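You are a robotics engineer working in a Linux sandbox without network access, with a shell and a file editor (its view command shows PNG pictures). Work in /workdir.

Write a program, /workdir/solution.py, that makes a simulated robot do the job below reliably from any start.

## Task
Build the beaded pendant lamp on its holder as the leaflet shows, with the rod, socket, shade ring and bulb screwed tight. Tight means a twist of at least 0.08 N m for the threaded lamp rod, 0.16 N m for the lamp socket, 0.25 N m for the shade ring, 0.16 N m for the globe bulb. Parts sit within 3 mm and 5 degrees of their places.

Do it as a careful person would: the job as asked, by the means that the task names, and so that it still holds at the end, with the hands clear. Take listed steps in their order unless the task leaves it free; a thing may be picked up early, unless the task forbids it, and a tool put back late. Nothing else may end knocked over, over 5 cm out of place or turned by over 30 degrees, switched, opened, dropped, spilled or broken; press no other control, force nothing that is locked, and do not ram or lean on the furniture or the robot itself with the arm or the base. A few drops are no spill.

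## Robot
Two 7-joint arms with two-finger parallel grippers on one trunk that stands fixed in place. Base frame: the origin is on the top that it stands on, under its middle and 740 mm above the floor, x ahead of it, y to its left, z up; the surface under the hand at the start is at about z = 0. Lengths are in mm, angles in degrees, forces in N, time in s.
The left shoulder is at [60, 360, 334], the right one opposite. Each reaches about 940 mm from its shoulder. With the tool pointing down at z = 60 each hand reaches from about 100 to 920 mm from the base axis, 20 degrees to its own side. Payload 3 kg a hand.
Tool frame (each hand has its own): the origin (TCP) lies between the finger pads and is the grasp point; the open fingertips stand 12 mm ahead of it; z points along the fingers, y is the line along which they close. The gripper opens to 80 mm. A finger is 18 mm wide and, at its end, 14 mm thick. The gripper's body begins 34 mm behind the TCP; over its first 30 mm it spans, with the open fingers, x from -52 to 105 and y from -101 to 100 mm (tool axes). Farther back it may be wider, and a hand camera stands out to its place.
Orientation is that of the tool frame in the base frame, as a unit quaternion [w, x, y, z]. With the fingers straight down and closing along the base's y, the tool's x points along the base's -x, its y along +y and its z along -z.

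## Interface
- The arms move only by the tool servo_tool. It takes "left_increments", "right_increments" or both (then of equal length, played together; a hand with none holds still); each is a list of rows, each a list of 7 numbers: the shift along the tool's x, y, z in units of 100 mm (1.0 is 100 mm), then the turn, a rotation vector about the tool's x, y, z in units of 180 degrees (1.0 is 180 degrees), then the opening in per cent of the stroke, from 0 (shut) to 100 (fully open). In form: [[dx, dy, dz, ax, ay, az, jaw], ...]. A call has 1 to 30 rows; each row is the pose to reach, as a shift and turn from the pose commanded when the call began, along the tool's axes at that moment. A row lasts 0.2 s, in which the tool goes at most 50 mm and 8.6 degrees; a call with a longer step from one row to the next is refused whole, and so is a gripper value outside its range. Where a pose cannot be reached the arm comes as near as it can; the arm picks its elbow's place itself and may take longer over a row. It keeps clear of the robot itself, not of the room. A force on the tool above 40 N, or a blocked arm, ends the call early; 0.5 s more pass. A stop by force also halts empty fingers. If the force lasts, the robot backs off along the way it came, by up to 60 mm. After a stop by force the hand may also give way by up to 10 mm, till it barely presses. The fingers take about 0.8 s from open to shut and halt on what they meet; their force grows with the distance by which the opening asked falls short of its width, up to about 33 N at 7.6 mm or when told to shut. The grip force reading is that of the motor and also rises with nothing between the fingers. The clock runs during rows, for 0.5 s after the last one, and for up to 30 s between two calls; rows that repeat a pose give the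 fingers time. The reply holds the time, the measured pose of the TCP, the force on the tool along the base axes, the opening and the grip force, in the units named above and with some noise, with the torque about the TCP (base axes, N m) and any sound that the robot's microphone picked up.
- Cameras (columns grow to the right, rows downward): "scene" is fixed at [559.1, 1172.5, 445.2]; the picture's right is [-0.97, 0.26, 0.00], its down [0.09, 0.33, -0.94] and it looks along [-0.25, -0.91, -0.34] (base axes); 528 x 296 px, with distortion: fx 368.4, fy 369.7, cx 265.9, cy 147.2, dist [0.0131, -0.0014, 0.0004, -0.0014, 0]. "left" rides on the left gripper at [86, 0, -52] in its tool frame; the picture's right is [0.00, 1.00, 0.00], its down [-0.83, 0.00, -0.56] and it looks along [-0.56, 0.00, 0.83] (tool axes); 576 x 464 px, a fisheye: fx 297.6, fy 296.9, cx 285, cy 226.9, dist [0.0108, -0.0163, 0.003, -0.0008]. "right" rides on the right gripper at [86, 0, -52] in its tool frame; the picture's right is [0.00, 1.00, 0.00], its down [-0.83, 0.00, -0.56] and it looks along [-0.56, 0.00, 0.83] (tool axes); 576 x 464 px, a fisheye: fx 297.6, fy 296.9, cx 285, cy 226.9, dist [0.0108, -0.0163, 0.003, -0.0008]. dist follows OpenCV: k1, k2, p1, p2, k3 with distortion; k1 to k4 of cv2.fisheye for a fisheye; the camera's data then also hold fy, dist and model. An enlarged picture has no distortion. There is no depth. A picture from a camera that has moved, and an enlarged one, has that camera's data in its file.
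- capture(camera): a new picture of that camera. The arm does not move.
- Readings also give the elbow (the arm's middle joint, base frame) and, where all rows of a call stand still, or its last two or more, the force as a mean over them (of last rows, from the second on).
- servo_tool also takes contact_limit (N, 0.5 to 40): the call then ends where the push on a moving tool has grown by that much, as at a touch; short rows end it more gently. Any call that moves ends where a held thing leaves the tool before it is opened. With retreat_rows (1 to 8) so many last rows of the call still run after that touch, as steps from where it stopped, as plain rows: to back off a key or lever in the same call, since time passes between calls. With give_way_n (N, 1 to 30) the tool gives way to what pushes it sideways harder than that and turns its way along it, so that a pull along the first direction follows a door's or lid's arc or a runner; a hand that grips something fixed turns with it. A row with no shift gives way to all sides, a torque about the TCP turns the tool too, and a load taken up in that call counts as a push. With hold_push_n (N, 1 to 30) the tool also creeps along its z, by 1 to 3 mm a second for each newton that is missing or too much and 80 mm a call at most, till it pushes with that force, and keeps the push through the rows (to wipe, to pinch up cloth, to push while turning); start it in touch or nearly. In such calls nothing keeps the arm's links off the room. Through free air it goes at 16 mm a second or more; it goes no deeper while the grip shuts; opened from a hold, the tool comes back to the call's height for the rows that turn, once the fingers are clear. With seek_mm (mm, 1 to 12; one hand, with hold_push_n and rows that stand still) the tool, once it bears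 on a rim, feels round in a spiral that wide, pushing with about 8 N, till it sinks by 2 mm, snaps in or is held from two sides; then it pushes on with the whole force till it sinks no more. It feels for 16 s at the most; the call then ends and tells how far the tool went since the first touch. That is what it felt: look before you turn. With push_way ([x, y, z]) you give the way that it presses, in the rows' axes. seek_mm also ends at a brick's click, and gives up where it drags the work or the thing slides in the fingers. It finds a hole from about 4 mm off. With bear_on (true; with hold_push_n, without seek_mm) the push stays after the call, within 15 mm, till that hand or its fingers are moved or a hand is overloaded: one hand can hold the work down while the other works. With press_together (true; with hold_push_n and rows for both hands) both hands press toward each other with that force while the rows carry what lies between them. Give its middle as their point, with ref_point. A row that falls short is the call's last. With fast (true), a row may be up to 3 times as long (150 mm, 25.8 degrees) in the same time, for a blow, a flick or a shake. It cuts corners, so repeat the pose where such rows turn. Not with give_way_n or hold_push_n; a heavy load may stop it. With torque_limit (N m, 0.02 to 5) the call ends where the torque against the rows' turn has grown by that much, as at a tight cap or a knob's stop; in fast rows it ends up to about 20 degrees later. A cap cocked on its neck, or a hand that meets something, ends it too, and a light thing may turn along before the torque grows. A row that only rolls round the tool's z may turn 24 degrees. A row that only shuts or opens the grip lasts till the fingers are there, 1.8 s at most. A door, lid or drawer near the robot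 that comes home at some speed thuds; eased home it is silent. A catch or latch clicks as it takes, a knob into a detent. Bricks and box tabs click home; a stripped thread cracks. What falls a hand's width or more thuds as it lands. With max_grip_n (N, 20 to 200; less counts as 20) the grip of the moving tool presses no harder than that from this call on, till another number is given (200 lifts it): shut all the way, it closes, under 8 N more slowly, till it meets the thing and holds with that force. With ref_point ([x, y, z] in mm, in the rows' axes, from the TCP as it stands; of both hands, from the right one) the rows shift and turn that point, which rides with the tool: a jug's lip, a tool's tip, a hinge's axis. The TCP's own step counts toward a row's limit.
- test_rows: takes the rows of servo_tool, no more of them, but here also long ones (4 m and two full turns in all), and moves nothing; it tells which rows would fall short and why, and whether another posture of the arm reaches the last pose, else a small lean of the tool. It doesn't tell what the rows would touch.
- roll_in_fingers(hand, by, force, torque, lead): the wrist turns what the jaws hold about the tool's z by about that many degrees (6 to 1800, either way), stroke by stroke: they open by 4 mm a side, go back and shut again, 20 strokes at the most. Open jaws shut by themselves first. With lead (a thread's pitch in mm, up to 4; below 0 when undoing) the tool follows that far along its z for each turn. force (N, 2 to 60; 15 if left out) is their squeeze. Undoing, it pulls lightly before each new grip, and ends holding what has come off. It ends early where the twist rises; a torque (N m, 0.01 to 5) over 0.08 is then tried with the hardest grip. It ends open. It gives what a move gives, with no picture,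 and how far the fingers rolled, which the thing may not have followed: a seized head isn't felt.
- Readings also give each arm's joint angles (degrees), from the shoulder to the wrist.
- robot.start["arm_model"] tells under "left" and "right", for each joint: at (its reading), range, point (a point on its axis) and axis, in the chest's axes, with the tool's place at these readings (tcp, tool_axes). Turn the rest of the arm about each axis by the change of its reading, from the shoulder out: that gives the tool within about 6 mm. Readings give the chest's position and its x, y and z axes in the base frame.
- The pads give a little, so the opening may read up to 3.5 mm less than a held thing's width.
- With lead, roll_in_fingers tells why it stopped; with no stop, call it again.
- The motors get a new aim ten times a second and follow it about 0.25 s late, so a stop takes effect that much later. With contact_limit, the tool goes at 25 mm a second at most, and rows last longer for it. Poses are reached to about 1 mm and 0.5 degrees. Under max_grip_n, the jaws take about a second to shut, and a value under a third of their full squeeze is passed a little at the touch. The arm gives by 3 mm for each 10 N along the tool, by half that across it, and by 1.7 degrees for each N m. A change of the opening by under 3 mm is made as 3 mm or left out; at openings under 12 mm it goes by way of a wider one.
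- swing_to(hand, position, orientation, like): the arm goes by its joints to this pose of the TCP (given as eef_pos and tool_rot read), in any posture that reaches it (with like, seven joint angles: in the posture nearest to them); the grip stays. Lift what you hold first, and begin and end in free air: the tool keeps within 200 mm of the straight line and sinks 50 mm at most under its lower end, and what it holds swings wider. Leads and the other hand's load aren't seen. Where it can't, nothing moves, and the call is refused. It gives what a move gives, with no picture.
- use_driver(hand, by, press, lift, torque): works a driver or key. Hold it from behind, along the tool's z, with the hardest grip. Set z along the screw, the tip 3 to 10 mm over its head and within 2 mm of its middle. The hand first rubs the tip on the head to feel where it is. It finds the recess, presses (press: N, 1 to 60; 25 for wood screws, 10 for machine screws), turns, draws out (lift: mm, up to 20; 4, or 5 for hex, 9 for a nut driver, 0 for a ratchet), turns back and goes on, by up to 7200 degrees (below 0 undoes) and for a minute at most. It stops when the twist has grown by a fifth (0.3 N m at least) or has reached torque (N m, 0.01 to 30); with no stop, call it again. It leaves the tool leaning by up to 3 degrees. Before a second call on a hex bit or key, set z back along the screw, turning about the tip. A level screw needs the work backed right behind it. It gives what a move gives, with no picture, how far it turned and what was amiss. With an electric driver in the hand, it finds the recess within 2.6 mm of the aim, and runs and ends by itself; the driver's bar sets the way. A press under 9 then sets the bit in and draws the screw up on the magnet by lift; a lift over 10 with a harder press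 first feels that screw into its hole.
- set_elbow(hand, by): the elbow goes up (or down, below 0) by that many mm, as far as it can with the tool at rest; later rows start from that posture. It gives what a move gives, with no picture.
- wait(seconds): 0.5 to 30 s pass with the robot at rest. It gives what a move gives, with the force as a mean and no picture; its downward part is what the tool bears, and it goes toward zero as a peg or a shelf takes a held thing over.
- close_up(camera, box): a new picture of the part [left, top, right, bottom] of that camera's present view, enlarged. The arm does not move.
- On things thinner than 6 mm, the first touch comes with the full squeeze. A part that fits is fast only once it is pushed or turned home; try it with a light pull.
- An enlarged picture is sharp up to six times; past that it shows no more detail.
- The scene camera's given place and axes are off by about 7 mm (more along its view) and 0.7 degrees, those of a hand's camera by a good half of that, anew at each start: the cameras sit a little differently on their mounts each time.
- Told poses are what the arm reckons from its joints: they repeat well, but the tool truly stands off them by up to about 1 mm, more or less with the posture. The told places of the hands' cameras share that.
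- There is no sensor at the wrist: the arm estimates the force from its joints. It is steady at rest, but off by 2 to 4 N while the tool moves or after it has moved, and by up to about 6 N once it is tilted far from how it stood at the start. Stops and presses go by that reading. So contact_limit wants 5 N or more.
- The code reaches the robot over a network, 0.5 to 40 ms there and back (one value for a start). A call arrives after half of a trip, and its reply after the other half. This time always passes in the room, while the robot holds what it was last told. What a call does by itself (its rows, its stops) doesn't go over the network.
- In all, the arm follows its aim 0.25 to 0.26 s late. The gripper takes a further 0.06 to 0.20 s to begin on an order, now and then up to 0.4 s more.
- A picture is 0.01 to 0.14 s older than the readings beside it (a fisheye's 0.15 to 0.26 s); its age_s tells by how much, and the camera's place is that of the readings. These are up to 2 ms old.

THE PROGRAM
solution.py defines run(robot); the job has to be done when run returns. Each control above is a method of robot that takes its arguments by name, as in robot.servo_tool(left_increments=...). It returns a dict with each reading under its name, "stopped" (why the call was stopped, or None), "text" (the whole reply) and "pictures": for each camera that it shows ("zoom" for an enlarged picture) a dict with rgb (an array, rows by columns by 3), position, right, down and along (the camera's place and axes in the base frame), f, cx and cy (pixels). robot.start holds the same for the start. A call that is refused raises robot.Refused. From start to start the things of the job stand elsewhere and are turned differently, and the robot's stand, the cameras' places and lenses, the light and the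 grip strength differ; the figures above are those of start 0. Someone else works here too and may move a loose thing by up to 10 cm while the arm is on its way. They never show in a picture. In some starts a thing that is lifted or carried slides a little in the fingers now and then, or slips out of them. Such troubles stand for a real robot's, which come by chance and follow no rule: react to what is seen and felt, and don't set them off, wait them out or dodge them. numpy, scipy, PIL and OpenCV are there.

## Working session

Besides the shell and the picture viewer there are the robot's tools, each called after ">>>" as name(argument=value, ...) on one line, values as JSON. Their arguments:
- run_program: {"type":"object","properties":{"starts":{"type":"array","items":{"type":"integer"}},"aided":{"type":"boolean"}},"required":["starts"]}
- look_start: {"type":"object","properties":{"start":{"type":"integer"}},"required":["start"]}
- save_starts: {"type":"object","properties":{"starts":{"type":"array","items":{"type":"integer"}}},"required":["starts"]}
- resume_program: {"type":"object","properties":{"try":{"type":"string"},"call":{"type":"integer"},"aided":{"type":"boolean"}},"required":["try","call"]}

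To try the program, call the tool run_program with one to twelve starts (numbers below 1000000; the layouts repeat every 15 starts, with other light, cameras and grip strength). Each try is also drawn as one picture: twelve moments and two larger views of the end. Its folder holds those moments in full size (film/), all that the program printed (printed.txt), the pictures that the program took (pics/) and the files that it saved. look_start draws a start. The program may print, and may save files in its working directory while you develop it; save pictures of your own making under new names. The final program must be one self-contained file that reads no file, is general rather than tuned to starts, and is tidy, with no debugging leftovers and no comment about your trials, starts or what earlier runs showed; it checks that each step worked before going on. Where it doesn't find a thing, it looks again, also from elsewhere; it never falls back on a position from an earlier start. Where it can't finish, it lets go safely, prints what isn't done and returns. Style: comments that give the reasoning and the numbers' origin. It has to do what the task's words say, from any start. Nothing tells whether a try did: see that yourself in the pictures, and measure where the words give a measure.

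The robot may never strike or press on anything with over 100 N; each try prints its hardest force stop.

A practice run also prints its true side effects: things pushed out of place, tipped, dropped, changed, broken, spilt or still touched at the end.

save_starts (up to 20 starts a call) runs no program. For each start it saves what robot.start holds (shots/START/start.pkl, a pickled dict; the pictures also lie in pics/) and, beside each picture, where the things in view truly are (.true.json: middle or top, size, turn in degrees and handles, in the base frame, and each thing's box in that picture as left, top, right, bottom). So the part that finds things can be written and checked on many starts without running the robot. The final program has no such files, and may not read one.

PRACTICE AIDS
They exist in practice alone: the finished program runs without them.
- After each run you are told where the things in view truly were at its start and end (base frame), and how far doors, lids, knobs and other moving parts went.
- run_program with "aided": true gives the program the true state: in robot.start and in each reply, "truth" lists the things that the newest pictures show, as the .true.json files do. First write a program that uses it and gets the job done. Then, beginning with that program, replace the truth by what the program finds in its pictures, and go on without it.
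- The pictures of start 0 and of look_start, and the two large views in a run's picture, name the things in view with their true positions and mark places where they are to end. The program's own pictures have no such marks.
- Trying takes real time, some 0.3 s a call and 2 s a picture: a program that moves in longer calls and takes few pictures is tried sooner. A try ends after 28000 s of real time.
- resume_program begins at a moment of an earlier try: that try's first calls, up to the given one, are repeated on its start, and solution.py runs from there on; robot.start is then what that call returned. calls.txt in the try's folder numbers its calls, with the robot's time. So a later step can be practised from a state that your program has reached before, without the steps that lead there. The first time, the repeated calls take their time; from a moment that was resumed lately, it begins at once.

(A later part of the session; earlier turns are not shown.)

```bash
cd /workdir && cat src/10_geometry.py src/20_arm.py src/30_hand.py
```

```text
from collections import Counter, namedtuple

import cv2
import numpy as np
from scipy import ndimage
from scipy.spatial.transform import Rotation

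UP = np.array([0.0, 0.0, 1.0])
DOWN = np.diag([-1.0, 1.0, -1.0])   # tool axes with the fingers down, closing along y


class Trouble(Exception):
    """A step did not work out; the message says what was seen or felt."""


# ---------------------------------------------------------------- geometry

def unit(v):
    return v / (np.linalg.norm(v, axis=-1, keepdims=True) + 1e-12)


def turn(axis, degrees):
    """Rotation matrix (or a stack of them) about a unit axis."""
    return Rotation.from_rotvec(np.multiply.outer(degrees, axis), degrees=True).as_matrix()


def turn_vector(matrix):
    return Rotation.from_matrix(matrix).as_rotvec(degrees=True)


def turn_onto(a, b):
    """The least rotation that takes the unit vector a to b, even if that is its opposite."""
    return turn(unit(np.cross(a, b + [1e-7, 0, 0])), angle_between(a, b))


def angle_between(a, b):
    return np.degrees(np.arctan2(np.linalg.norm(np.cross(a, b), axis=-1), np.sum(a * b, -1)))


def pointing_down(yaw, pitch=0.0):
    """Tool axes with a level closing line; a positive pitch raises the camera's side."""
    return turn(UP, yaw) @ DOWN @ turn([0, 1, 0], pitch)


def at_height(point, z):
    return np.array([point[0], point[1], z], float)


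def apart(a, b):
    """Distance seen from above."""
    return np.hypot(a[0] - b[0], a[1] - b[1])


Pose = namedtuple("Pose", "foot axis")      # of a turned part: the middle of its lower end, and its axis


class Ball:
    """A ball (x, y, z, radius) to keep clear of."""

    def __init__(self, ball):
        self.centre, self.radius = ball[:3], ball[3]

    def distance(self, points):
        return np.linalg.norm(points - self.centre, axis=-1) - self.radius


class Slab:
    """Everything under a height: the table, or things on it that haven't been found yet."""

    def __init__(self, height):
        self.height = height

    def distance(self, points):
        return points[..., 2] - self.height


class Box:
    """A box to keep clear of; the columns of axes are its edges' directions."""

    def __init__(self, middle, axes, size):
        self.middle, self.axes, self.half = np.array(middle, float), axes, np.array(size) / 2

    def distance(self, points):
        out = np.abs((points - self.middle) @ self.axes) - self.half
        return np.linalg.norm(np.maximum(out, 0), axis=-1) + np.minimum(out.max(-1), 0)


# ---------------------------------------------------------------- arm model and planning

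# The trunk as balls (x, y, z, radius), as the pictures show it: a round foot on the base axis,
# a plate across it that ends in a flange behind, and a pole that leans back, whose upper end
# is given a wide berth.
TRUNK = np.array([[0, 0, 25, 56], [0, 0, 70, 46], [-84, 0, 106, 21]]
                 + [[x, y, 94, 14] for x in range(-96, 70, 18) for y in (-15, 15)]
                 + [[-84 + 24 * np.cos(a), 24 * np.sin(a), 102, 9] for a in np.radians(np.arange(0, 360, 30))]
                 + [[-15 - 0.19 * h, 0, 120 + h, 30] for h in range(0, 800, 40)]
                 + [[-180, 0, z, 110] for z in (1000, 1130)], float)

# How far the controller keeps a hand from the axis of either arm's foot, a wrist from its own
# arm's foot, and all else apart (by test_rows).
FOOT_KEEP_OUT, WRIST_KEEP_OUT, KEEP_OUT = 96.0, 38.0, 25.0
NO_BALLS = np.zeros((0, 4))


class Linkage:
    """Kinematics of one arm from robot.start["arm_model"], and its shape as balls."""

    def __init__(self, start, side):
        model = start["arm_model"][side]
        axes, origin = np.array(start["chest axes"], float).T, np.array(start["chest position"])
        self.at = np.array(model["at"], float)
        self.low, self.high = np.array(model["range"], float).T
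        self.point = np.array(model["point"]) @ axes.T + origin
        self.axis = unit(np.array(model["axis"]) @ axes.T)
        self.tcp = axes @ model["tcp"] + origin
        self.tool = Rotation.from_matrix(axes @ np.array(model["tool_axes"]).T).as_matrix()
        self.cross = np.array([np.cross(np.eye(3), a) for a in self.axis])
        self.link, self.centre, self.radius = map(np.array, zip(*self._shape()))
        x, y, _ = self.point[1]
        self.feet = np.array([[x, side * y, z, FOOT_KEEP_OUT] for side in (-1, 1) for z in range(15, 170, 30)])
        # Links that can meet: hand and wrist with the lower links, the forearm's far
        # half with foot and shoulder, and the hand's body with the forearm.
        a, b = np.meshgrid(self.link, self.link, indexing="ij")
        from_wrist = np.linalg.norm(self.centre - self.point[5], axis=1)
        body = ((self.centre - self.tcp) @ self.tool[:, 2] > -100)[:, None]
        self.pairs = np.nonzero((a >= 6) & (b <= 2) | (a == 7) & (b == 5) & body
                                | (a == 5) & (b <= 1) & (from_wrist < 180)[:, None])

    def _shape(self):
        """(link, centre, radius) of balls that fill the links' outlines in the pictures."""
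        shoulder, upper, elbow, wrist = self.point[[1, 2, 3, 5]]
        foot = at_height(shoulder, 0)
        u = unit(upper - shoulder)
        f = self.axis[4] * np.sign(self.axis[4] @ (wrist - elbow))
        mirror = np.sign(self.axis[0, 2])       # the left arm is the right one's mirror image
        a2, a4, a6 = mirror * self.axis[[1, 3, 5]]

        def tool(x, y, z):
            return self.tcp + self.tool @ [x, y, z]

        return [
            (0, foot + [0, 0, 95], 66), (0, foot + [-70, 0, 70], 75), (0, foot + [10, 0, 25], 68),
            (0, foot + [-80, 50, 15], 55), (0, foot + [-80, -50, 15], 55), (0, shoulder - 170 * UP, 58),
            (1, shoulder - 75 * a2, 56), (1, shoulder - 30 * a2, 60),
            (1, shoulder - 60 * a2 - 60 * UP, 56), (1, shoulder - 120 * UP - 15 * a2, 60),
            (2, shoulder + 30 * a2, 60), (2, shoulder + 75 * a2, 56), (2, shoulder + 170 * u, 58),
            (2, shoulder + 60 * a2 + 60 * u, 56), (2, shoulder + 120 * u + 15 * a2, 60),
            (3, upper - 100 * u, 60), (3, (upper + elbow) / 2 - 45 * u + 30 * a4, 56),
            (3, elbow + 60 * a4, 54), (3, elbow + 20 * a4, 56),
            (4, elbow - 20 * a4, 56), (4, elbow - 60 * a4, 54), (4, wrist - 289 * f, 57),
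            (4, (wrist + elbow) / 2 - 147 * f - 30 * a4, 56),
            (5, wrist - 230 * f, 57), (5, wrist - 180 * f + 45 * a6, 45),
            (5, wrist - 135 * f + 80 * a6, 32), (5, wrist - 95 * f + 90 * a6, 34),
            (5, wrist - 50 * f + 92 * a6, 38), (5, wrist + 82 * a6, 48), (5, wrist + 35 * a6, 52),
            (6, wrist, 52), (6, (wrist + tool(0, 0, -207)) / 2, 54), (6, tool(0, 0, -243), 48),
            (6, tool(0, 0, -207), 50), (6, tool(0, 0, -170), 48),
            (7, tool(0, 0, -128), 47), (7, tool(0, -58, -124), 30), (7, tool(0, 58, -124), 30),
            (7, tool(86, 0, -55), 23), (7, tool(97, 0, -46), 9), (7, tool(62, 0, -85), 15),
            *[(7, tool(-42, y, z), 18) for y in (-10, 10) for z in (-47, -70)],
            *[(7, tool(0, y, -86), 32) for y in (-72, -36, 0, 36, 72)],
            *[(7, tool(0, y, -58), 25) for y in (-80, -48, -16, 16, 48, 80)]]

    def frames(self, q):
        """Rotation and shift of the eight links, for each row of joint angles."""
        angle = np.radians(q - self.at)[..., None, None]
        rot, shift = np.empty((len(q), 8, 3, 3)), np.zeros((len(q), 8, 3))
        rot[:, 0] = np.eye(3)
        for j, k in enumerate(self.cross):
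            joint = np.eye(3) + np.sin(angle[:, j]) * k + (1 - np.cos(angle[:, j])) * (k @ k)
            rot[:, j + 1] = rot[:, j] @ joint
            shift[:, j + 1] = shift[:, j] + (rot[:, j] - rot[:, j + 1]) @ self.point[j]
        return rot, shift

    def pose(self, q):
        rot, shift = self.frames(np.atleast_2d(q))
        return rot[:, 7] @ self.tcp + shift[:, 7], rot[:, 7] @ self.tool

    def balls(self, q, extra=NO_BALLS):
        """Centres and radii of the arm's balls, then of extra ones given in tool axes."""
        link = np.r_[self.link, np.full(len(extra), 7)]
        centre = np.r_[self.centre, self.tcp + extra[:, :3] @ self.tool.T]
        rot, shift = self.frames(np.atleast_2d(q))
        centres = np.einsum("nmab,mb->nma", rot[:, link], centre) + shift[:, link]
        return centres, np.r_[self.radius, extra[:, 3]]

    def solve(self, q, place, axes, steps=40):
        """Least joint motion from each row of q to the pose, which is also how servo_tool
        moves the arm. Gives the angles and whether they reach it."""
        q = np.array(np.atleast_2d(q), float)
        for step in range(steps + 1):
            rot, shift = self.frames(q)
            tcp = rot[:, 7] @ self.tcp + shift[:, 7]
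            twist = Rotation.from_matrix(axes @ (rot[:, 7] @ self.tool).transpose(0, 2, 1)).as_rotvec()
            error = np.c_[(place - tcp) / 300, twist]       # 300 mm weigh as much as a radian
            worst = np.abs(error).max(1)
            if step == steps or worst.max() < 1e-4:
                return q, worst < 2e-3
            axis = np.einsum("njab,jb->nja", rot[:, :7], self.axis)
            point = np.einsum("njab,jb->nja", rot[:, :7], self.point) + shift[:, :7]
            jac = np.concatenate([np.cross(axis, tcp[:, None] - point) / 300, axis], 2)
            square = jac.transpose(0, 2, 1) @ jac + 1e-3 * np.eye(6)
            change = np.degrees(jac @ np.linalg.solve(square, error[..., None]))[..., 0]
            change /= np.maximum(1, np.abs(change).max(1, keepdims=True) / 25)
            q = np.clip(q + change, self.low + 2, self.high - 2)

    def slack(self, q):
        """Degrees left to the nearest joint limit."""
        return np.minimum(q - self.low, self.high - q).min(-1)


def finger_balls(opening):
    """The fingers in tool axes: 18 x 14 mm at the ends, splayed outward farther back."""
    half = opening / 2
    return np.array([[x, s * (half + out), z, r] for s in (-1, 1) for x, out, z, r in
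                     ((-3.5, 7, 6.5, 8), (3.5, 7, 6.5, 8), (0, 7, -1, 10), (0, 12, -12, 11), (0, 24, -26, 12))], float)


def gaps(centres, radius, balls):
    """For each posture and each of its balls, the gap to the nearest of other balls."""
    squares = (centres ** 2).sum(2)[..., None] + (balls[:, :3] ** 2).sum(1)
    between = np.sqrt(np.maximum(squares - 2 * centres @ balls[:, :3].T, 0))
    return (between - balls[:, 3]).min(2) - radius


# A way to go straight from start to place. above and there are the joint angles at both;
# rolled are those to which the wrist may have to roll there; space is what it was planned in.
Approach = namedtuple("Approach", "cost start place axes above there rolled space")
ROLL = np.eye(7)[6]


class Space:
    """The room that one arm has among the things on the table, the trunk and the other arm.
    The work is what fingers and load may touch, though the rest of the arm may not. Balls and
    solids are a little larger than life; leeway takes that many mm off again."""

    def __init__(self, linkage, solids, other, opening, load, work=(), leeway=0.0):
        self.linkage, self.solids, self.other, self.work, self.leeway = linkage, solids, other, work, leeway
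        fingers = finger_balls(opening)
        self.extra = np.r_[fingers, load]
        self.hand = slice(np.argmax(linkage.link == 7), len(linkage.link) + len(fingers))
        # Toward its ends, the palm has corners that stand up to 8 mm out from its balls.
        self.corners = np.abs(np.r_[(linkage.centre - linkage.tcp) @ linkage.tool[:, 1], fingers[:, 1]])[self.hand] / 10

    def clearances(self, q):
        """For each row of joint angles, the mm left between the arm and itself, to the other
        arm, from its links to the things about, and from fingers and load to them."""
        arm = self.linkage
        centres, radius = arm.balls(q, self.extra)
        link = np.r_[arm.link, np.full(len(self.extra), 8)]         # 8: fingers and load
        shy = radius + np.select([link == 8, link == 6], [10, WRIST_KEEP_OUT], KEEP_OUT)
        a, b = arm.pairs
        own = np.linalg.norm(centres[:, a] - centres[:, b], axis=2) - radius[b]
        own = (own - np.where((link[a] > 5) & (link[b] <= 1), shy[a], radius[a])).min(1)
        a, b = link == 8, link <= 2
        tips = np.linalg.norm(centres[:, a, None] - centres[:, None, b], axis=3)
        own = np.minimum(own, (tips - shy[a, None] - radius[b]).min((1, 2)))
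        own = np.minimum(own, gaps(centres[:, self.hand], radius[self.hand] + self.corners, arm.feet).min(1))
        other = gaps(centres, np.minimum(shy, radius + KEEP_OUT), self.other)[:, link > 0].min(1)
        # The balls fit the links more loosely than the hand, so these are given some mm more.
        grown = (radius + np.select([link == 8, link == 7], [0, 2], 10))[link > 0]
        centres, link = centres[:, link > 0], link[link > 0]
        things = gaps(centres, grown, TRUNK)
        for solid in self.solids:
            counts = link > (2 if isinstance(solid, Slab) else 0)       # the shoulder cannot rise out of a slab
            things = np.minimum(things, np.where(counts, solid.distance(centres) - grown, np.inf))
        tips = things[:, link == 8].min(1)
        for solid in self.work:
            things = np.minimum(things, solid.distance(centres) - grown)
        links = np.minimum(things + self.leeway, centres[..., 2] - grown + 3)[:, link < 8].min(1)
        return np.c_[own, other, links, tips + self.leeway]

    def gap(self, q):
        return self.clearances(q).min(1)

    def is_free(self, a, b, need):
        """Whether the straight way in joint space keeps the clearance need(q)."""
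        q = np.linspace(a, b, int(np.abs(b - a).max() / 2.5) + 2)
        return all((self.gap(part) >= need(part)).all() for part in (q[::5], q))

    def route(self, start, goal, rng, margin=20.0):
        """Postures to pass on the way from start to goal, or None. Two trees of free
        postures grow from the ends till they meet; then the corners are cut."""
        ends = np.array([start, goal])
        spare = np.minimum(self.gap(ends) - 1, margin)
        floor = min(self.linkage.pose(ends)[0][:, 2].min() - 15, 100)

        def need(q):
            # Near an end the arm may be as close to things as it is there.
            away = np.abs(q[:, None] - ends).max(2)
            wanted = np.minimum((spare + np.maximum(away - 8, 0) * 0.6).min(1), margin)
            return np.where(self.linkage.pose(q)[0][:, 2] < floor, np.inf, wanted)

        if self.is_free(start, goal, need):
            return [goal]
        trees = [[(start, None)], [(goal, None)]]
        for attempt in range(900):
            mine, theirs = trees[attempt % 2], trees[1 - attempt % 2]
            aim = start + rng.uniform() * (goal - start) + rng.normal(0, 20 + attempt / 8, 7)
            aim = np.clip(aim, self.linkage.low + 4, self.linkage.high - 4)
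            near = min(mine, key=lambda node: np.linalg.norm(node[0] - aim))
            aim = near[0] + (aim - near[0]) * min(1, rng.uniform(10, 50) / np.abs(aim - near[0]).max())
            if not self.is_free(near[0], aim, need):
                continue
            mine.append((aim, near))
            across = min(theirs, key=lambda node: np.linalg.norm(node[0] - aim))
            if self.is_free(aim, across[0], need):
                halves = [[], []]
                for half, node in zip(halves, (across, mine[-1]) if attempt % 2 else (mine[-1], across)):
                    while node:
                        half.append(node[0])
                        node = node[1]
                return self._shorten(halves[0][::-1] + halves[1], need)[1:]
        return None

    def _shorten(self, way, need):
        short, i = [way[0]], 0
        while i < len(way) - 1:
            i = next(j for j in range(len(way) - 1, i, -1) if j == i + 1 or self.is_free(way[i], way[j], need))
            short.append(way[i])
        for share in (0.6, 0.4, 0.25):
            for i in range(1, len(short) - 1):
                pulled = short[i] + share * ((short[i - 1] + short[i + 1]) / 2 - short[i])
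                if self.is_free(short[i - 1], pulled, need) and self.is_free(pulled, short[i + 1], need):
                    short[i] = pulled
        return short

    def approaches(self, places, axes, rise, now, rng, sweep=0.0, tries=1200):
        """Ways to come straight to one of the given poses, best first: from rise mm above, or from
        its own offset. With sweep the wrist must also be free to roll that many degrees either way."""
        arm = self.linkage
        if not len(axes):
            return []
        offsets = rise if np.ndim(rise) else np.tile(rise * UP, (len(axes), 1))
        index = rng.integers(len(axes), size=tries)
        seeds = rng.uniform(arm.low, arm.high, (tries, 7))
        seeds[::3] = np.clip(now + rng.normal(0, 1, seeds[::3].shape) * [15, 10, 15, 10, 15, 10, 70],
                             arm.low, arm.high)

        def cost(q, clear, slack):
            """Room and distance from the joints' ends count most; then a short way there and
            a forearm that is not twisted, from which the other places are easy to reach."""
            travel = np.abs(q - now) @ [1, 1, 1, 1, 0.8, 0.8, 0.35]
            room = (120 / (np.maximum(clear, 0) + 4)).sum(1) + 150 / (np.maximum(slack, 0) + 2)
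            return np.where((clear.min(1) > 0) & (slack >= 2), room + travel / 25 + (q[:, 4] / 50) ** 2, np.inf)

        for kept in (60, 200):      # the second round searches near the best of the first
            there, ok = arm.solve(seeds, places[index], axes[index], 25)
            if not ok.any():
                return []
            there, index = there[ok], index[ok]
            clear, slack = self.clearances(there), arm.slack(there)
            order = np.lexsort((-np.minimum(clear.min(1), slack - 2), cost(there, clear, slack)))[:kept]
            there, index, clear, slack = there[order], index[order], clear[order], slack[order]
            if kept == 60:
                seeds = np.repeat(there, 10, 0) + rng.normal(0, 10, (10 * len(there), 7))
                index = (np.repeat(index, 10) + rng.integers(-2, 3, len(seeds))) % len(axes)
        for roll in np.linspace(-sweep, sweep, 9) if sweep else ():
            rolled = there + roll * ROLL
            clear, slack = np.minimum(clear, self.clearances(rolled)), np.minimum(slack, arm.slack(rolled))
        above = there
        for share in np.linspace(0, 1, int(np.ceil(np.linalg.norm(offsets[0]) / 15)) + 1)[1:]:
            above, ok = arm.solve(above, (places + share * offsets)[index], axes[index], 8)
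            clear = np.minimum(clear, self.clearances(above))
            slack = np.minimum(slack, np.where(ok, arm.slack(above), 0))
        costs = cost(above, clear, slack)
        return [Approach(costs[i], places[k] + offsets[k], places[k], axes[k], above[i], there[i],
                         there[i] + np.outer([-1, 1], ROLL) * (90 if sweep else 0), self)
                for i, k in zip(np.argsort(costs), index[np.argsort(costs)]) if np.isfinite(costs[i])]


# ---------------------------------------------------------------- moving one arm

# Rest postures: the upper arm near upright and the hand folded in or raised. The shoulder is
# twice as wide as it is deep, so it is also tried twisted against the forearm's heading.
RESTS = np.array([[heading - twist, lean, twist, elbow, 0, wrist, -45]
                  for heading in range(-105, 76, 15) for twist in (-90, -45, 0, 45, 90) if heading - twist > -160
                  for lean, elbow, wrist in ((-25, 130, 75), (-20, 95, 90), (-15, 70, 90), (15, 70, 90))
                  if heading - twist < 160], float)


class Hand:
    """One arm with its gripper. The readings are shared and always the newest."""

    def __init__(self, robot, readings, side, rng):
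        self.robot, self.readings, self.side, self.rng = robot, readings, side, rng
        self.linkage = Linkage(robot.start, side)
        self.base = at_height(self.linkage.point[1], 0)
        self.other = None           # the other hand
        self.load = NO_BALLS        # what it carries, as balls in tool axes
        self.opening = self.width
        self.leeway = 0.0           # see Space
        self.mount = np.zeros(6)    # how its camera truly sits, see View
        self.top_colour = None      # how the bare top looks to it
        self.take_stock()

    def read(self, name):
        return np.array(self.readings[f"{self.side}_{name}"], float)

    @property
    def place(self):
        return self.read("eef_pos")

    @property
    def axes(self):
        return Rotation.from_quat(np.roll(self.read("tool_rot"), -1)).as_matrix()

    @property
    def joints(self):
        return self.read("joint angles")

    @property
    def width(self):
        return float(self.read("gripper_width"))

    def take_stock(self):
        """Rows count from the commanded pose; where that is unknown, the measured one stands in."""
        self.aim, self.aim_axes = self.place, self.axes

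    def order(self, control, **arguments):
        """Use a control; gives the reason why it stopped early, or an empty text."""
        reply = getattr(self.robot, control)(**arguments)
        self.readings.update(reply)
        stopped = reply["stopped"] or ""
        if "left the tool" in stopped:
            self.take_stock()
            raise Trouble("it slipped out of the fingers")
        return stopped

    def rows(self, place, axes, step, twist):
        shift = self.aim_axes.T @ (place - self.aim)
        roll = turn_vector(self.aim_axes.T @ axes)
        count = int(np.ceil(max(1, np.linalg.norm(shift) / step, np.linalg.norm(roll) / twist)))
        return [[*(shift * share / 100).tolist(), *(roll * share / 180).tolist(), min(self.opening / 0.8, 100.0)]
                for share in np.arange(1, count + 1) / count]

    def move(self, place=None, axes=None, opening=None, step=20.0, twist=8.0, dwell=0, **options):
        """Straight to a pose, in rows of so many mm and degrees; gives why it stopped early."""
        place = self.aim if place is None else np.array(place, float)
        axes = self.aim_axes if axes is None else axes
        if opening is not None:
            self.opening = float(min(opening, 80))
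        rows = self.rows(place, axes, max(step, np.linalg.norm(place - self.aim) / 24), twist)
        stopped = self.order("servo_tool", **{f"{self.side}_increments": rows + rows[-1:] * dwell}, **options)
        if stopped or "hold_push_n" in options or np.linalg.norm(self.place - place) > 5:
            self.take_stock()
        else:
            self.aim, self.aim_axes = place, axes
        return stopped

    def settle(self, place, axes):
        """Go to a pose in free air and take out what the arm lags behind its aim; whether it is there."""
        for _ in range(3):
            self.move(place, axes)
            if np.linalg.norm(self.place - place) < 0.6 and np.abs(turn_vector(self.axes.T @ axes)).max() < 0.4:
                return True
            self.take_stock()
        return np.linalg.norm(self.place - place) < 2

    def reaches(self, place, axes=None):
        """Whether the controller would let the tool go straight to that pose."""
        rows = self.rows(place, self.aim_axes if axes is None else axes, 10, 8)
        return "every row is in reach" in self.robot.test_rows(**{f"{self.side}_increments": rows})["text"]

    def swing(self, posture):
        """To a nearby posture by the joints; whether the controller took it."""
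        place, axes = (value[0] for value in self.linkage.pose(posture))
        try:
            stopped = self.order("swing_to", hand=self.side, position=place.tolist(), like=posture.tolist(),
                                 orientation=np.roll(Rotation.from_matrix(axes).as_quat(), 1).tolist())
        except self.robot.Refused:
            return False
        self.aim, self.aim_axes = place, axes
        if stopped:
            self.take_stock()
            raise Trouble(f"the {self.side} arm was stopped on its way ({stopped})")
        return True

    def balls(self):
        centres, radius = self.linkage.balls(self.joints, np.r_[finger_balls(self.opening), self.load])
        return np.c_[centres[0], radius]

    def stem(self):
        """The part of the arm that cannot make way for the other one."""
        foot = self.linkage.link == 0
        return np.r_[np.c_[self.linkage.centre[foot], self.linkage.radius[foot]],
                     [[*at_height(self.base, z), 62] for z in range(170, 360, 40)]]

    def space(self, solids):
        return Space(self.linkage, solids, self.other.balls(), self.opening, self.load)

    def approaches(self, places, axes, rise, solids, work=(), opening=None, load=NO_BALLS, sweep=0.0):
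        """Ways down onto one of these poses, given that the other arm makes room."""
        space = Space(self.linkage, solids, self.other.stem(), opening or self.opening, load, work, self.leeway)
        return space.approaches(places, axes, rise, self.joints, self.rng, sweep)

    def come_to(self, approaches, solids):
        """Go to the start of the best approach that works out, and give that approach, or None."""
        for enough in (35, 70, 70, 70, 70, 70):
            if not approaches:
                break
            way = approaches[0]
            self.other.make_room([self.joints, way.above, way.there, *way.rolled], solids, enough)
            if (self.space([]).clearances(np.array([way.above, way.there]))[:, 1].min() > -5
                    and self.travel(way.above, solids) and self.settle(way.start, way.axes) and self.reaches(way.place)):
                # The arm picks its elbow's place itself, some degrees off the plan.
                if way.space.clearances(self.linkage.solve(self.joints, way.place, way.axes)[0])[0, 2] > -3:
                    return way
            approaches = [other for other in approaches if np.abs(other.above - way.above).max() > 45
                          or angle_between(other.axes[:, 0], way.axes[:, 0]) > 15]
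        return None

    def travel(self, posture, solids):
        """Round the solids to a posture, in legs short enough that swing_to keeps to the plan;
        whether it got there."""
        space = self.space(solids + [Slab(0)])
        for leg in (60, 30, 30, 30, 15, 15, 15, 15):
            start, way = self.joints, space.route(self.joints, posture, self.rng)
            if not way or all(self._follow(corner, leg) for corner in way):
                return bool(way)
            if leg < 30 and np.abs(self.joints - start).max() < 1:
                break
        return False

    def _follow(self, corner, leg):
        start = self.joints
        count = int((np.abs(corner - start) * [1, 1, 1, 1, 1, 1, 0.5]).max() / leg) + 1
        for posture in np.linspace(start, corner, count + 1)[1:]:
            if not (self.swing(posture) or self.swing((self.joints + posture) / 2) and self.swing(posture)):
                # swing_to shuns tightly folded postures; plain rows take the arm out of them.
                step = (posture - self.joints) * min(1, 15 / np.abs(posture - self.joints).max())
                self.move(*(value[0] for value in self.linkage.pose(self.joints + step)), contact_limit=15)
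                return False
        return True

    def make_room(self, postures, solids, enough):
        """Unless the other arm, in and between those postures, has enough room, rest where it has most."""
        centres, radius = self.other.linkage.balls(
            np.concatenate([np.linspace(a, b, 5) for a, b in zip(postures, postures[1:])]), self.other.load)
        moving = np.r_[self.other.linkage.link > 0, np.full(len(self.other.load), True)]
        busy = np.c_[centres[:, moving].reshape(-1, 3), np.tile(radius[moving], len(centres))]
        space = Space(self.linkage, [], busy, self.opening, self.load)
        if space.clearances(self.joints[None])[0, 1] > enough:
            return
        rests = RESTS[(self.space(solids).gap(RESTS) > 25) & (self.linkage.pose(RESTS)[0][:, 2] > 380)]
        rests = np.r_[[self.joints], rests]
        score = np.minimum(space.clearances(rests)[:, 1], 70) - np.abs(rests - self.joints)[:, :4].sum(1) / 25
        score[0] += 4       # a small gain is not worth a move
        for best in np.argsort(-score)[:3]:
            if best == 0 or self.travel(rests[best], solids):
                return

    def _view(self, picture):
        return View(picture, self.mount, np.r_[TRUNK, self.balls(), self.other.balls()])

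    def look(self):
        self.order("wait", seconds=0.5)     # a picture is up to 0.26 s older than its pose
        return self._view(self.robot.capture(camera=self.side)["pictures"][self.side])

    def enlarge(self, view, point, size):
        """A close-up of what lies within size mm of a point, if that shows more than the view."""
        half = max(40, size * view.scale(point))        # past that a close-up gets no sharper
        if half > 150:
            return view
        middle = np.clip(view.project(point), half, view.size - half)
        box = np.r_[middle - half, middle + half].astype(int).tolist()
        return self._view(self.robot.close_up(camera=self.side, box=box)["pictures"]["zoom"])

    def look_at(self, shape, pose, reach):
        """A close-up that holds the shape, if that is within reach mm of the pose."""
        size = np.hypot(shape.radius, shape.height / 2) + reach + 4
        return self.enlarge(self.look(), shape.middle(pose), size)
```

```bash
cd /workdir && cat src/35_parts.py src/40_view.py src/45_holder.py
```

```text
# ---------------------------------------------------------------- the parts

class Lathe:
    """A turned shape, given by its half section: (radius, height) corners, anticlockwise."""

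    ANGLES = np.linspace(0, 2 * np.pi, 73)
    CELL, MARGIN = 0.25, 100.0      # of the table of distances from the section

    def __init__(self, section):
        self.corners = corners = np.array(section, float)
        self.radius, self.height = corners.max(0)
        sides = np.roll(corners, -1, 0) - corners
        normals = unit(sides[:, ::-1] * [1, -1])
        before = np.roll(normals, 1, 0)
        sharp = np.sum(normals * before, 1) < 0.94          # bends of over 20 degrees show as rims
        self.rims = corners[sharp & (corners[:, 0] > 0)]
        first = np.where(sharp[:, None], normals, unit(normals + before))
        last = np.where(np.roll(sharp, -1)[:, None], normals, np.roll(first, -1, 0))
        counts = np.clip(np.linalg.norm(sides, axis=1) / 1.5, 2, 60).astype(int)
        self.skin = np.concatenate([np.linspace([*c, *a], [*(c + s), *b], n)       # r, z and their normal
                                    for c, s, a, b, n in zip(corners, sides, first, last, counts)])
        filled = np.zeros(np.int32(np.array([self.height + self.MARGIN, self.radius]) / self.CELL + self.MARGIN / self.CELL),
                          np.uint8)
        cv2.fillPoly(filled, [np.int32((corners + [0, self.MARGIN]) / self.CELL)], 1)
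        outside, inside = (cv2.distanceTransform(image, cv2.DIST_L2, 0) for image in (1 - filled, filled))
        self.distances = (outside - inside) * self.CELL

    def middle(self, pose):
        return pose.foot + pose.axis * self.height / 2

    def distance(self, pose, points):
        """How far points are from the body; below 0 inside it."""
        way = points - pose.foot
        z = way @ pose.axis
        cells = (z + self.MARGIN) / self.CELL, np.sqrt(np.maximum((way ** 2).sum(-1) - z ** 2, 0)) / self.CELL
        row, column = (np.clip(cell, 0, count - 1) for cell, count in zip(cells, self.distances.shape))
        return self.distances[row.astype(int), column.astype(int)] + np.hypot(cells[0] - row, cells[1] - column) * self.CELL

    def outline(self, pose, eye):
        """Points on the rims and the silhouette that are seen from eye, and the edges' directions."""
        foot, axis = pose
        ahead = unit(np.cross(np.cross(axis, eye - foot + 1e-6), axis))
        frame = np.c_[ahead, np.cross(axis, ahead), axis]
        out = np.c_[np.cos(self.ANGLES), np.sin(self.ANGLES), 0 * self.ANGLES] @ frame.T

        def spun(rz):
            return rz[:, 0, None, None] * out + rz[:, 1, None, None] * axis

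        points, along = [foot + spun(self.rims).reshape(-1, 3)], [np.tile(np.cross(axis, out), (len(self.rims), 1))]
        probes = points[:]
        skin = np.dstack([foot + spun(self.skin[:, :2]), spun(self.skin[:, 2:])])
        facing = np.sum((eye - skin[..., :3]) * skin[..., 3:], 2)
        for a, b in ((np.s_[:-1], np.s_[1:]), (np.s_[:, :-1], np.s_[:, 1:])):
            flips = (facing[a] * facing[b] < 0) & (np.abs(skin[a] - skin[b])[..., :3].max(2) > 1e-3)
            share = (facing[a][flips] / (facing[a] - facing[b])[flips])[:, None]
            edge, normal = np.hsplit(skin[a][flips] * (1 - share) + skin[b][flips] * share, 2)
            points.append(edge)
            along.append(unit(np.cross(normal, eye - edge)))
            probes.append(edge + 0.5 * normal)      # clear of the facets that the view grazes
        seen = ~self.hides(pose, np.concatenate(probes), eye, np.geomspace(0.8, 2.5 * self.radius, 60))
        return np.concatenate(points)[seen], np.concatenate(along)[seen]

    def hides(self, pose, points, eye, steps):
        """For each point, whether the way from it to the eye is in the body at one of the steps (mm)."""
        return self.distance(pose, points[:, None] + unit(eye - points)[:, None] * steps[:, None]).min(1) < -0.4


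class Among:
    """A shape as it looks among other things, which hide some of its outline."""

    def __init__(self, shape, things):
        self.shape, self.things, self.height = shape, things, shape.height

    def outline(self, pose, eye):
        points, along = self.shape.outline(pose, eye)
        seen = np.ones(len(points), bool)
        for thing in self.things:
            seen &= ~thing.part.hides(thing.pose, points, eye, np.arange(2, 200, 1.5))
        return (points[seen], along[seen]) if seen.sum() > 20 else (points, along)


def bead(radius, height):
    """An ellipsoid (radius over the ribs) with flat ends and a chamfered bore."""
    end = np.arccos(11 / radius)
    belly = [(radius * np.cos(a), height / 2 * (1 + np.sin(a) / np.sin(end))) for a in np.linspace(-end, end, 13)]
    return [(5.7, 1), (6.7, 0), *belly, (6.7, height), (5.7, height - 1)]


class Nut:
    """The lower end of the rod, with its hexagon nut turned by yaw degrees."""

    SHAFT = Lathe([(0, 18), (5, 18), (5, 46), (0, 46)])
    SHAFT.rims = SHAFT.rims[:0]
    height = 30.0

    def __init__(self, yaw):
        self.corners = 8.5 * turn(UP, yaw + np.arange(0, 361, 60.0))[..., 0]

    def outline(self, pose, eye):
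        tilt = turn_onto(UP, pose.axis)
        ahead = unit(at_height((eye - pose.foot) @ tilt, 0))
        points, along = [], []
        for a, b in zip(self.corners, self.corners[1:]):
            for z in (13, 18) if (a + b) @ ahead > 5 else (18,):
                edge = np.linspace(a, b, 12)[1:-1]
                edge = edge[(edge @ ahead > 0) | (np.abs(edge @ np.cross(UP, ahead)) > 5.8)]     # not behind the rod
                points.append((edge + z * UP) @ tilt.T + pose.foot)
                along.append(np.tile(tilt @ unit(b - a), (len(edge), 1)))
        shaft = self.SHAFT.outline(pose, eye)
        return np.concatenate([*points, shaft[0]]), np.concatenate([*along, shaft[1]])


class Part(Lathe):
    """A kind of part. grip: where along its axis the pads take it; width: what the jaws read
    there; wall: distance of the gripped wall from its axis; stands: height of its foot where it is
    laid out; lies: the tilts at which it may rest or lean when fallen; even: whether both ends are alike."""

    def __init__(self, name, section, grip, width, wall=0.0, stands=0.0, lies=(), even=False):
        super().__init__(section)
        self.name, self.grip, self.width, self.wall = name, grip, width, wall
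        self.stands, self.even = stands, even
        # The axes it may have once fallen, in steps that move no point of it by more than 8 mm.
        size = np.linalg.norm(self.corners - [0, self.height / 2], axis=1).max()
        self.fallen = [axis for tilt in (0, *lies) for axis in turn(UP, np.linspace(
            0, 360, int(2 * np.pi * size * np.sin(np.radians(tilt)) / 8) + 1, endpoint=False)) @ turn([0, 1, 0], tilt) @ UP]

    def resting(self, place, axis, level):
        """The pose with its middle over that place and its lowest point at that level."""
        lowest = (self.corners @ [-np.hypot(*axis[:2]), axis[2]]).min()
        return Pose(at_height(place - axis * self.height / 2, level - lowest), axis)

    def balls(self, pose):
        """Balls that wrap it."""
        size = max(min(self.radius, self.height / 2), 10)
        ring = (self.radius - size) * turn(UP, np.arange(0, 360, 30.0))[..., 0] if self.radius > size + 4 else [0 * UP]
        heights = np.linspace(min(size, self.height / 2), max(self.height - size, self.height / 2), int(self.height / size))
        centres = np.array([out + z * UP for out in ring for z in set(heights)])
        return np.c_[centres @ turn_onto(UP, pose.axis).T + pose.foot, np.full(len(centres), size * 1.25)]


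# The sections were measured in calibrated close-ups; they are good to about 0.2 mm.
ROD = Part("rod", [(0, 0), (4, 0), (5, 1), (5, 13), (8, 13), (8, 18), (5, 18), (5, 193), (4, 194), (0, 194)],
           grip=181, width=9.6, stands=14, lies=[82, 91, 100])
CANOPY = Part("canopy", [(5.6, 27), (57, 8), (57, 0), (60, 0), (60, 11), (14, 28.5), (14, 38.9), (13, 40),
                         (6.6, 40), (5.6, 39)], grip=41.5, width=27, lies=[7, 14, 21, 148])
COLLAR = Part("collar", [(5.6, 1), (6.6, 0), (10.5, 0), (12, 1.5), (12, 10.5), (10.5, 12), (6.6, 12), (5.6, 11)],
              grip=6, width=23, lies=[30, 60, 90], even=True)
LARGE = Part("large bead", bead(25.8, 42), grip=22, width=50, lies=range(15, 91, 15), even=True)
MEDIUM = Part("medium bead", bead(21.5, 35), grip=18.5, width=41, lies=range(18, 91, 18), even=True)
SMALL = Part("small bead", bead(17, 28), grip=15, width=32.5, lies=range(18, 91, 18), even=True)
CUP = Part("socket cup", [(5.6, 0), (22.5, 0), (23.5, 1), (23.5, 13.5), (23, 14), (21, 14), (20, 13), (20, 3.7),
                          (5.6, 3.7)], grip=7, width=46, lies=[18, 36, 54, 90, 160, 180])
SOCKET = Part("socket", [(5, 0), (18.8, 0), (18.8, 13), (23, 13), (23, 15), (18.8, 15), (18.8, 46.5), (17.3, 48),
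                         (14.6, 48), (13.4, 46.8), (13.4, 26), (5, 26)], grip=40, width=37, lies=[15, 30, 70, 84, 98, 112, 180])
SHADE = Part("shade", [(19.4, 0), (70, 0), (70, 40), (67, 40), (66.5, 3.5), (19.4, 3.5)],
             grip=31, width=2.5, wall=68.5, lies=[7, 14, 21, 180])
RING = Part("shade ring", [(19.4, 0), (25.3, 0), (26, 1), (26, 12), (25.3, 13), (20.4, 13), (19.4, 11.8)],
            grip=6.5, width=51, lies=[16, 32, 48, 90], even=True)
BULB = Part("bulb", [(0, 0), (9.5, 0), (12.3, 3), (12.3, 21), (14.7, 21),
                     *[(24 * np.cos(a), 52.5 + 24 * np.sin(a)) for a in np.radians(np.linspace(-42, 90, 12))]],
            grip=53, width=46, stands=6, lies=[12, 24, 50, 63, 76, 90])

BUSH = Lathe([(5.2, 21), (10, 21), (10, 33.8), (9.2, 34.8), (6.1, 34.9), (5.2, 33.7)])
TIP = Lathe([(0, 174), (5, 174), (5, 193), (4, 194), (0, 194)])         # the rod's upper end
TIP.rims = TIP.rims[1:]

# The leaflet's steps. seat: height of the part's foot on the lamp; lead: its thread's pitch;
# thread: how far it screws in; torque: what the wrist tightens it with, which is 1.6 to 1.9 times
# what the task asks, as the arm only estimates it.
Step = namedtuple("Step", "part seat lead thread torque", defaults=(0, 0, 0))
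STEPS = [Step(ROD, 22, 1.0, 6, 0.14), Step(CANOPY, 18), Step(COLLAR, 58), Step(LARGE, 70), Step(COLLAR, 112),
         Step(MEDIUM, 124), Step(COLLAR, 159), Step(SMALL, 171), Step(CUP, 199), Step(SOCKET, 204, 1.0, 4, 0.3),
         Step(SHADE, 219), Step(RING, 222, 2.0, 6, 0.4), Step(BULB, 230, 3.6, 9, 0.3)]


# ---------------------------------------------------------------- pictures

class View:
    """A picture with its camera. The mount (shift in mm and turn in degrees, in the camera's
    own axes) says how the camera truly sits compared with its told pose."""

    def __init__(self, picture, mount, robot_balls=NO_BALLS):
        self.rgb, self.robot_balls = picture["rgb"], robot_balls
        self.size = np.array(self.rgb.shape[1::-1])
        self.centre = np.array([picture["cx"], picture["cy"]])
        self.focal = np.array([picture["f"], picture.get("fy", picture["f"])])
        self.fisheye = picture["dist"] if picture.get("model") == "fisheye" else None
        self.told_place = np.array(picture["position"], float)
        self.told_axes = Rotation.from_matrix(np.c_[picture["right"], picture["down"], picture["along"]]).as_matrix()
        self._edges, self._free = {}, None
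        self.remount(mount)

    def remount(self, mount):
        self.place = self.told_place + self.told_axes @ mount[:3]
        self.axes = self.told_axes @ Rotation.from_rotvec(mount[3:], degrees=True).as_matrix()
        return self

    def _bend(self, angle):
        return angle * np.polyval([*self.fisheye[::-1], 1], angle ** 2)

    def project(self, points):
        local = (points - self.place) @ self.axes
        if self.fisheye is None:
            return self.centre + self.focal * local[..., :2] / np.maximum(local[..., 2:], 1e-3)
        off = np.linalg.norm(local[..., :2], axis=-1, keepdims=True) + 1e-9
        angle = np.minimum(np.arctan2(off, local[..., 2:]), 1.6)
        return self.centre + self.focal * local[..., :2] / off * self._bend(angle)

    def rays(self, pixels):
        flat = (pixels - self.centre) / self.focal
        off = np.linalg.norm(flat, axis=-1, keepdims=True) + 1e-9
        table = np.linspace(0, 1.6, 200)
        angle = np.arctan(off) if self.fisheye is None else np.interp(off, self._bend(table), table)
        return np.concatenate([flat / off * np.sin(angle), np.cos(angle)], -1) @ self.axes.T

    def on_level(self, pixels, z):
        """Where the pixels' rays meet the height z; rays that never do end far away."""
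        rays = self.rays(pixels)
        return self.place + rays * (self.place[2] - z) / np.maximum(-rays[..., 2:], 1e-3)

    def shows(self, pixels, border=0):
        return ((pixels >= border) & (pixels <= self.size - 1 - border)).all(-1)

    def scale(self, point):
        """Pixels for each mm at that point."""
        return np.abs(self.project(point + self.axes[:, 0] / 2) - self.project(point - self.axes[:, 0] / 2))[0]

    def unhidden(self, points):
        """Whether points lie in the picture, and not behind the robot."""
        if self._free is None:
            rays = self.rays(np.dstack(np.meshgrid(*(np.arange(2.0, n, 4) for n in self.size))))
            towards = self.robot_balls[:, :3] - self.place
            grazing = (towards ** 2).sum(1) - (1.3 * self.robot_balls[:, 3]) ** 2      # balls miss the corners
            ahead = grazing > 25 ** 2                           # not the camera's own housing
            self._free = (rays @ towards[ahead].T < np.sqrt(grazing[ahead])).all(2)
            self._free &= rays @ self.axes[:, 2] > 0.45         # the fisheye's corners are black
        pixels = self.project(points)
        cells = np.clip(pixels // 4, 0, np.array(self._free.shape[::-1]) - 1).astype(int)
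        return self.shows(pixels, 2) & self._free[cells[..., 1], cells[..., 0]]

    def colours(self):
        """Logarithms of red over green, of blue over green and of the brightness."""
        red, green, blue = cv2.split(np.log(cv2.GaussianBlur(self.rgb.astype(np.float32), (0, 0), 1.2) + 8))
        return np.dstack([red - green, blue - green, (red + green + blue) / 3])

    def edges(self, blur):
        """The picture's structure tensor at that blur in pixels: two channels for the edges'
        doubled direction and one for their strength. Logarithms make it alike in any light."""
        blur = round(1.25 ** round(np.log(max(blur, 1)) / np.log(1.25)), 2)
        if blur not in self._edges:
            smooth = cv2.GaussianBlur(np.log(self.rgb.astype(np.float32) + 12), (0, 0), blur)
            x, y = (cv2.Sobel(smooth, -1, *order, scale=blur / 8) for order in ((1, 0), (0, 1)))
            mix = np.ones((1, 3)) / 3
            self._edges[blur] = cv2.merge([cv2.transform(c, mix) for c in (x * x - y * y, 2 * x * y, x * x + y * y)])
        return self._edges[blur]

    def trace(self, points, along):
        """An outline in the picture: the indices of the points kept, their pixels and normals."""
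        pixels = self.project(points)
        normals = unit(self.project(points + 0.1 * along) - pixels)[:, ::-1] * [1, -1]
        spacing = np.clip(np.ptp(points, axis=0).max() / 25, 0.7, 1.4) * self.scale(points.mean(0))
        cells = np.round(pixels / max(spacing, 2)) @ [1, 9999]
        kept = np.unique(cells, return_index=True)[1]           # where points crowd, one stands for all
        return kept, pixels[kept], normals[kept]


def sample(image, pixels):
    """An image's values at a row or a grid of pixels."""
    values = cv2.remap(image, np.float32(pixels if pixels.ndim == 3 else pixels[None]), None, cv2.INTER_LINEAR)
    return values if pixels.ndim == 3 else values[0]


FAINT = 0.02 ** 2       # edge strength that counts half: a step of about 5 % in brightness


def doubled(normals):
    return np.c_[normals[:, 0] ** 2 - normals[:, 1] ** 2, 2 * normals[:, 0] * normals[:, 1]]


def agreement(view, outline, blur):
    """How well the picture's edges follow an outline: near 1 on true edges, 0 by chance.
    Edges that all run one way, such as the table's, make no more than 0.35."""
    _, pixels, normals = view.trace(*outline)
    edges = sample(view.edges(blur * view.scale(outline[0].mean(0))), pixels)
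    agree = np.sum(edges[:, :2] * doubled(normals), 1) / (edges[:, 2] + FAINT)
    facing = (normals @ turn(UP, np.arange(0, 180, 15.0))[:, :2, 0].T) ** 2
    return min(agree.mean(), (agree @ facing / facing.sum(0)).min() + 0.35)


def slide(view, outline, reach, blur):
    """Shift an outline over the picture by up to reach mm. Gives the best agreement, and the
    ray on which the outline's middle then lies."""
    middle = outline[0].mean(0)
    scale = view.scale(middle)
    step = max(1, int(blur * scale))
    edges = view.edges(blur * scale)[::step, ::step]
    field = edges[..., :2] / (edges[..., 2:] + FAINT)
    _, pixels, normals = view.trace(*outline)
    span = int(reach * scale / step) + 1
    cells = np.round(pixels / step).astype(int) + span
    field = np.pad(field, ((2 * span,) * 2, (2 * span,) * 2, (0, 0)))
    total = np.zeros((2 * span + 1, 2 * span + 1, 2), np.float32)
    for (x, y), weight in zip(cells, doubled(normals).astype(np.float32)):
        if 0 <= x < field.shape[1] - 2 * span and 0 <= y < field.shape[0] - 2 * span:
            total += field[y:y + 2 * span + 1, x:x + 2 * span + 1] * weight
    total = total.sum(2) / len(cells)
    best = np.array(np.unravel_index(total.argmax(), total.shape)[::-1])
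    return total.max(), view.rays(view.project(middle) + (best - span) * step)


def pair_up(view, outline, reach):
    """For an outline's points, the nearest edges within reach mm. Gives a function that tells,
    for those points in a new place, how many mm they miss these edges by, weighted."""
    scale = view.scale(outline[0].mean(0))
    kept, pixels, normals = view.trace(*outline)
    offsets = np.linspace(-1, 1, 17) * max(reach * scale, 2.5)
    edges = sample(view.edges(reach * scale / 4), pixels[:, None] + offsets[:, None] * normals[:, None])
    across = np.maximum(np.sum(edges[..., :2] * doubled(normals)[:, None], 2), 0)
    strength = np.sqrt(across)
    left, mid, right = strength[:, :-2], strength[:, 1:-1], strength[:, 2:]
    merit = (mid > left) * (mid >= right) * np.sqrt(mid) * np.exp(-np.linspace(-1, 1, 15) ** 2)
    pick = np.arange(len(kept)), merit.argmax(1)
    finer = (left - right)[pick] / np.minimum(2 * (left - 2 * mid + right)[pick], -1e-9)
    found = pixels + normals * (offsets[1:-1][pick[1]] + np.clip(finer, -1, 1) * (offsets[1] - offsets[0]))[:, None]
    weight = (merit[pick] > 0) * (across / (edges[..., 2] + FAINT))[:, 1:-1][pick]
    return lambda points: weight * np.sum((view.project(points[kept]) - found) * normals, 1) / scale


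def solve(misses, start, spread, tolerance):
    """Robust Gauss-Newton steps on misses(x), with x kept near 0 by its spread. Misses beyond
    the tolerance fade out; as neighbours err alike, all of them weigh as much as 30 would."""
    x = np.array(start, float)
    miss = misses(x)
    slope = np.array([misses(x + 0.05 * row) - miss for row in np.eye(len(x))]).T / 0.05
    change = np.zeros(len(x))
    for _ in range(8):
        weight = 30 / len(miss) / 0.15 ** 2 / (1 + ((miss + slope @ change) / tolerance) ** 2) ** 2
        firm = np.diag(np.array(spread, float) ** -2)
        change = -np.linalg.solve(slope.T * weight @ slope + firm, slope.T * weight @ miss + firm @ x)
    return x + change


def fit(views, shape, pose, spread):
    """Lay a shape's outline on the pictures' edges. The spread says how far it may be from
    the given pose: sideways and in height (mm), and in tilt (degrees)."""
    middle = pose.foot + pose.axis * shape.height / 2
    across = np.linalg.svd(pose.axis[None])[2][1:]

    def moved(x):
        rotation = Rotation.from_rotvec(x[3:] @ across, degrees=True).as_matrix()
        return rotation, middle + x[:3] - rotation @ middle

    x, found = np.zeros(5), pose
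    for reach in (3.0, 2.0, 1.2, 0.8, 0.6):
        rotation, shift = moved(x)
        outlines = [shape.outline(found, view.place) for view in views]
        pairs = [(pair_up(view, outline, reach), (outline[0] - shift) @ rotation) for view, outline in zip(views, outlines)]

        def misses(x):
            rotation, shift = moved(x)
            return np.concatenate([miss(points @ rotation.T + shift) for miss, points in pairs])

        x = solve(misses, x, np.array(spread)[[0, 0, 1, 2, 2]], reach / 2)
        rotation, shift = moved(x)
        found = Pose(rotation @ pose.foot + shift, rotation @ pose.axis)
    return found


def shifted(view, shape, pose, reach, spread):
    """Slide a shape's outline to where it fits the picture best: (agreement, pose). The picture
    gives a ray; the place on it is the likeliest by the spread."""
    outline = shape.outline(pose, view.place)
    score, ray = slide(view, outline, reach, min(0.5 + reach / 20, 1.3))
    start, firm = view.place - outline[0].mean(0), np.array(spread, float)[[0, 0, 1]] ** -2
    return score, Pose(pose.foot + start - ray * (firm * start @ ray) / (firm * ray @ ray), pose.axis)


def sight(view, shape, pose, reach, spread):
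    """Find a shape within reach mm of a pose: (agreement, pose)."""
    pose = fit([view], shape, shifted(view, shape, pose, reach, spread)[1], spread)
    return agreement(view, shape.outline(pose, view.place), 0.35), pose


# ---------------------------------------------------------------- the holder as a gauge for the cameras

def holder_outline(eye):
    """Board, strap, screw heads and bush, in the holder's own axes (x along the strap)."""
    points, along = ([part] for part in BUSH.outline(Pose(np.zeros(3), UP), eye))
    for corner in ([80, 80, 18], [48, 11, 21]):
        corners = np.array([[1, 1, 1], [-1, 1, 1], [-1, -1, 1], [1, -1, 1]]) * corner
        for a, b in zip(corners, np.roll(corners, 1, 0)):
            points.append(np.linspace(a, b, int(np.abs(b - a).max() / 4))[1:-1])
            along.append(np.tile(unit(b - a), (len(points[-1]), 1)))
    out = turn(UP, np.arange(0, 360, 20.0))[..., 0]
    for screw in [(x, y, 18.5) for x in (-68, 68) for y in (-68, 68)] + [(-36, 0, 21.5), (36, 0, 21.5)]:
        points.append(screw + 3.6 * out)
        along.append(np.cross(UP, out))
    return np.concatenate(points), np.concatenate(along)


def calibrate(views, place, yaw):
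    """Find how a camera sits, and the holder's place and yaw, so that all its views of the holder
    agree: (agreement, place, yaw, mount). The views are left with that mount."""
    def unpack(x):
        for view in views:
            view.remount(x[4:])
        return turn(UP, yaw + x[3]), place + x[:3]

    x = np.zeros(10)
    spread = [10, 10, 0.3, 5, 3, 3, 7, 0.4, 0.4, 0.4]       # the last six: the camera's stated errors
    for reach in (12, 10, 8, 6, 4, 2.5, 1.5, 1, 1):
        axes, origin = unpack(x)
        own = [holder_outline((view.place - origin) @ axes) for view in views]
        outlines = [(points @ axes.T + origin, along @ axes.T) for points, along in own]
        pairs = [pair_up(view, outline, reach) for view, outline in zip(views, outlines)]

        def misses(x):
            axes, origin = unpack(x)
            return np.concatenate([miss(points @ axes.T + origin) for miss, (points, _) in zip(pairs, own)])

        x = solve(misses, x, spread, reach / 2)
    origin = unpack(x)[1]
    score = np.median([agreement(view, outline, 0.5) for view, outline in zip(views, outlines)])
    return score, at_height(origin, 0), yaw + x[3], x[4:]
```

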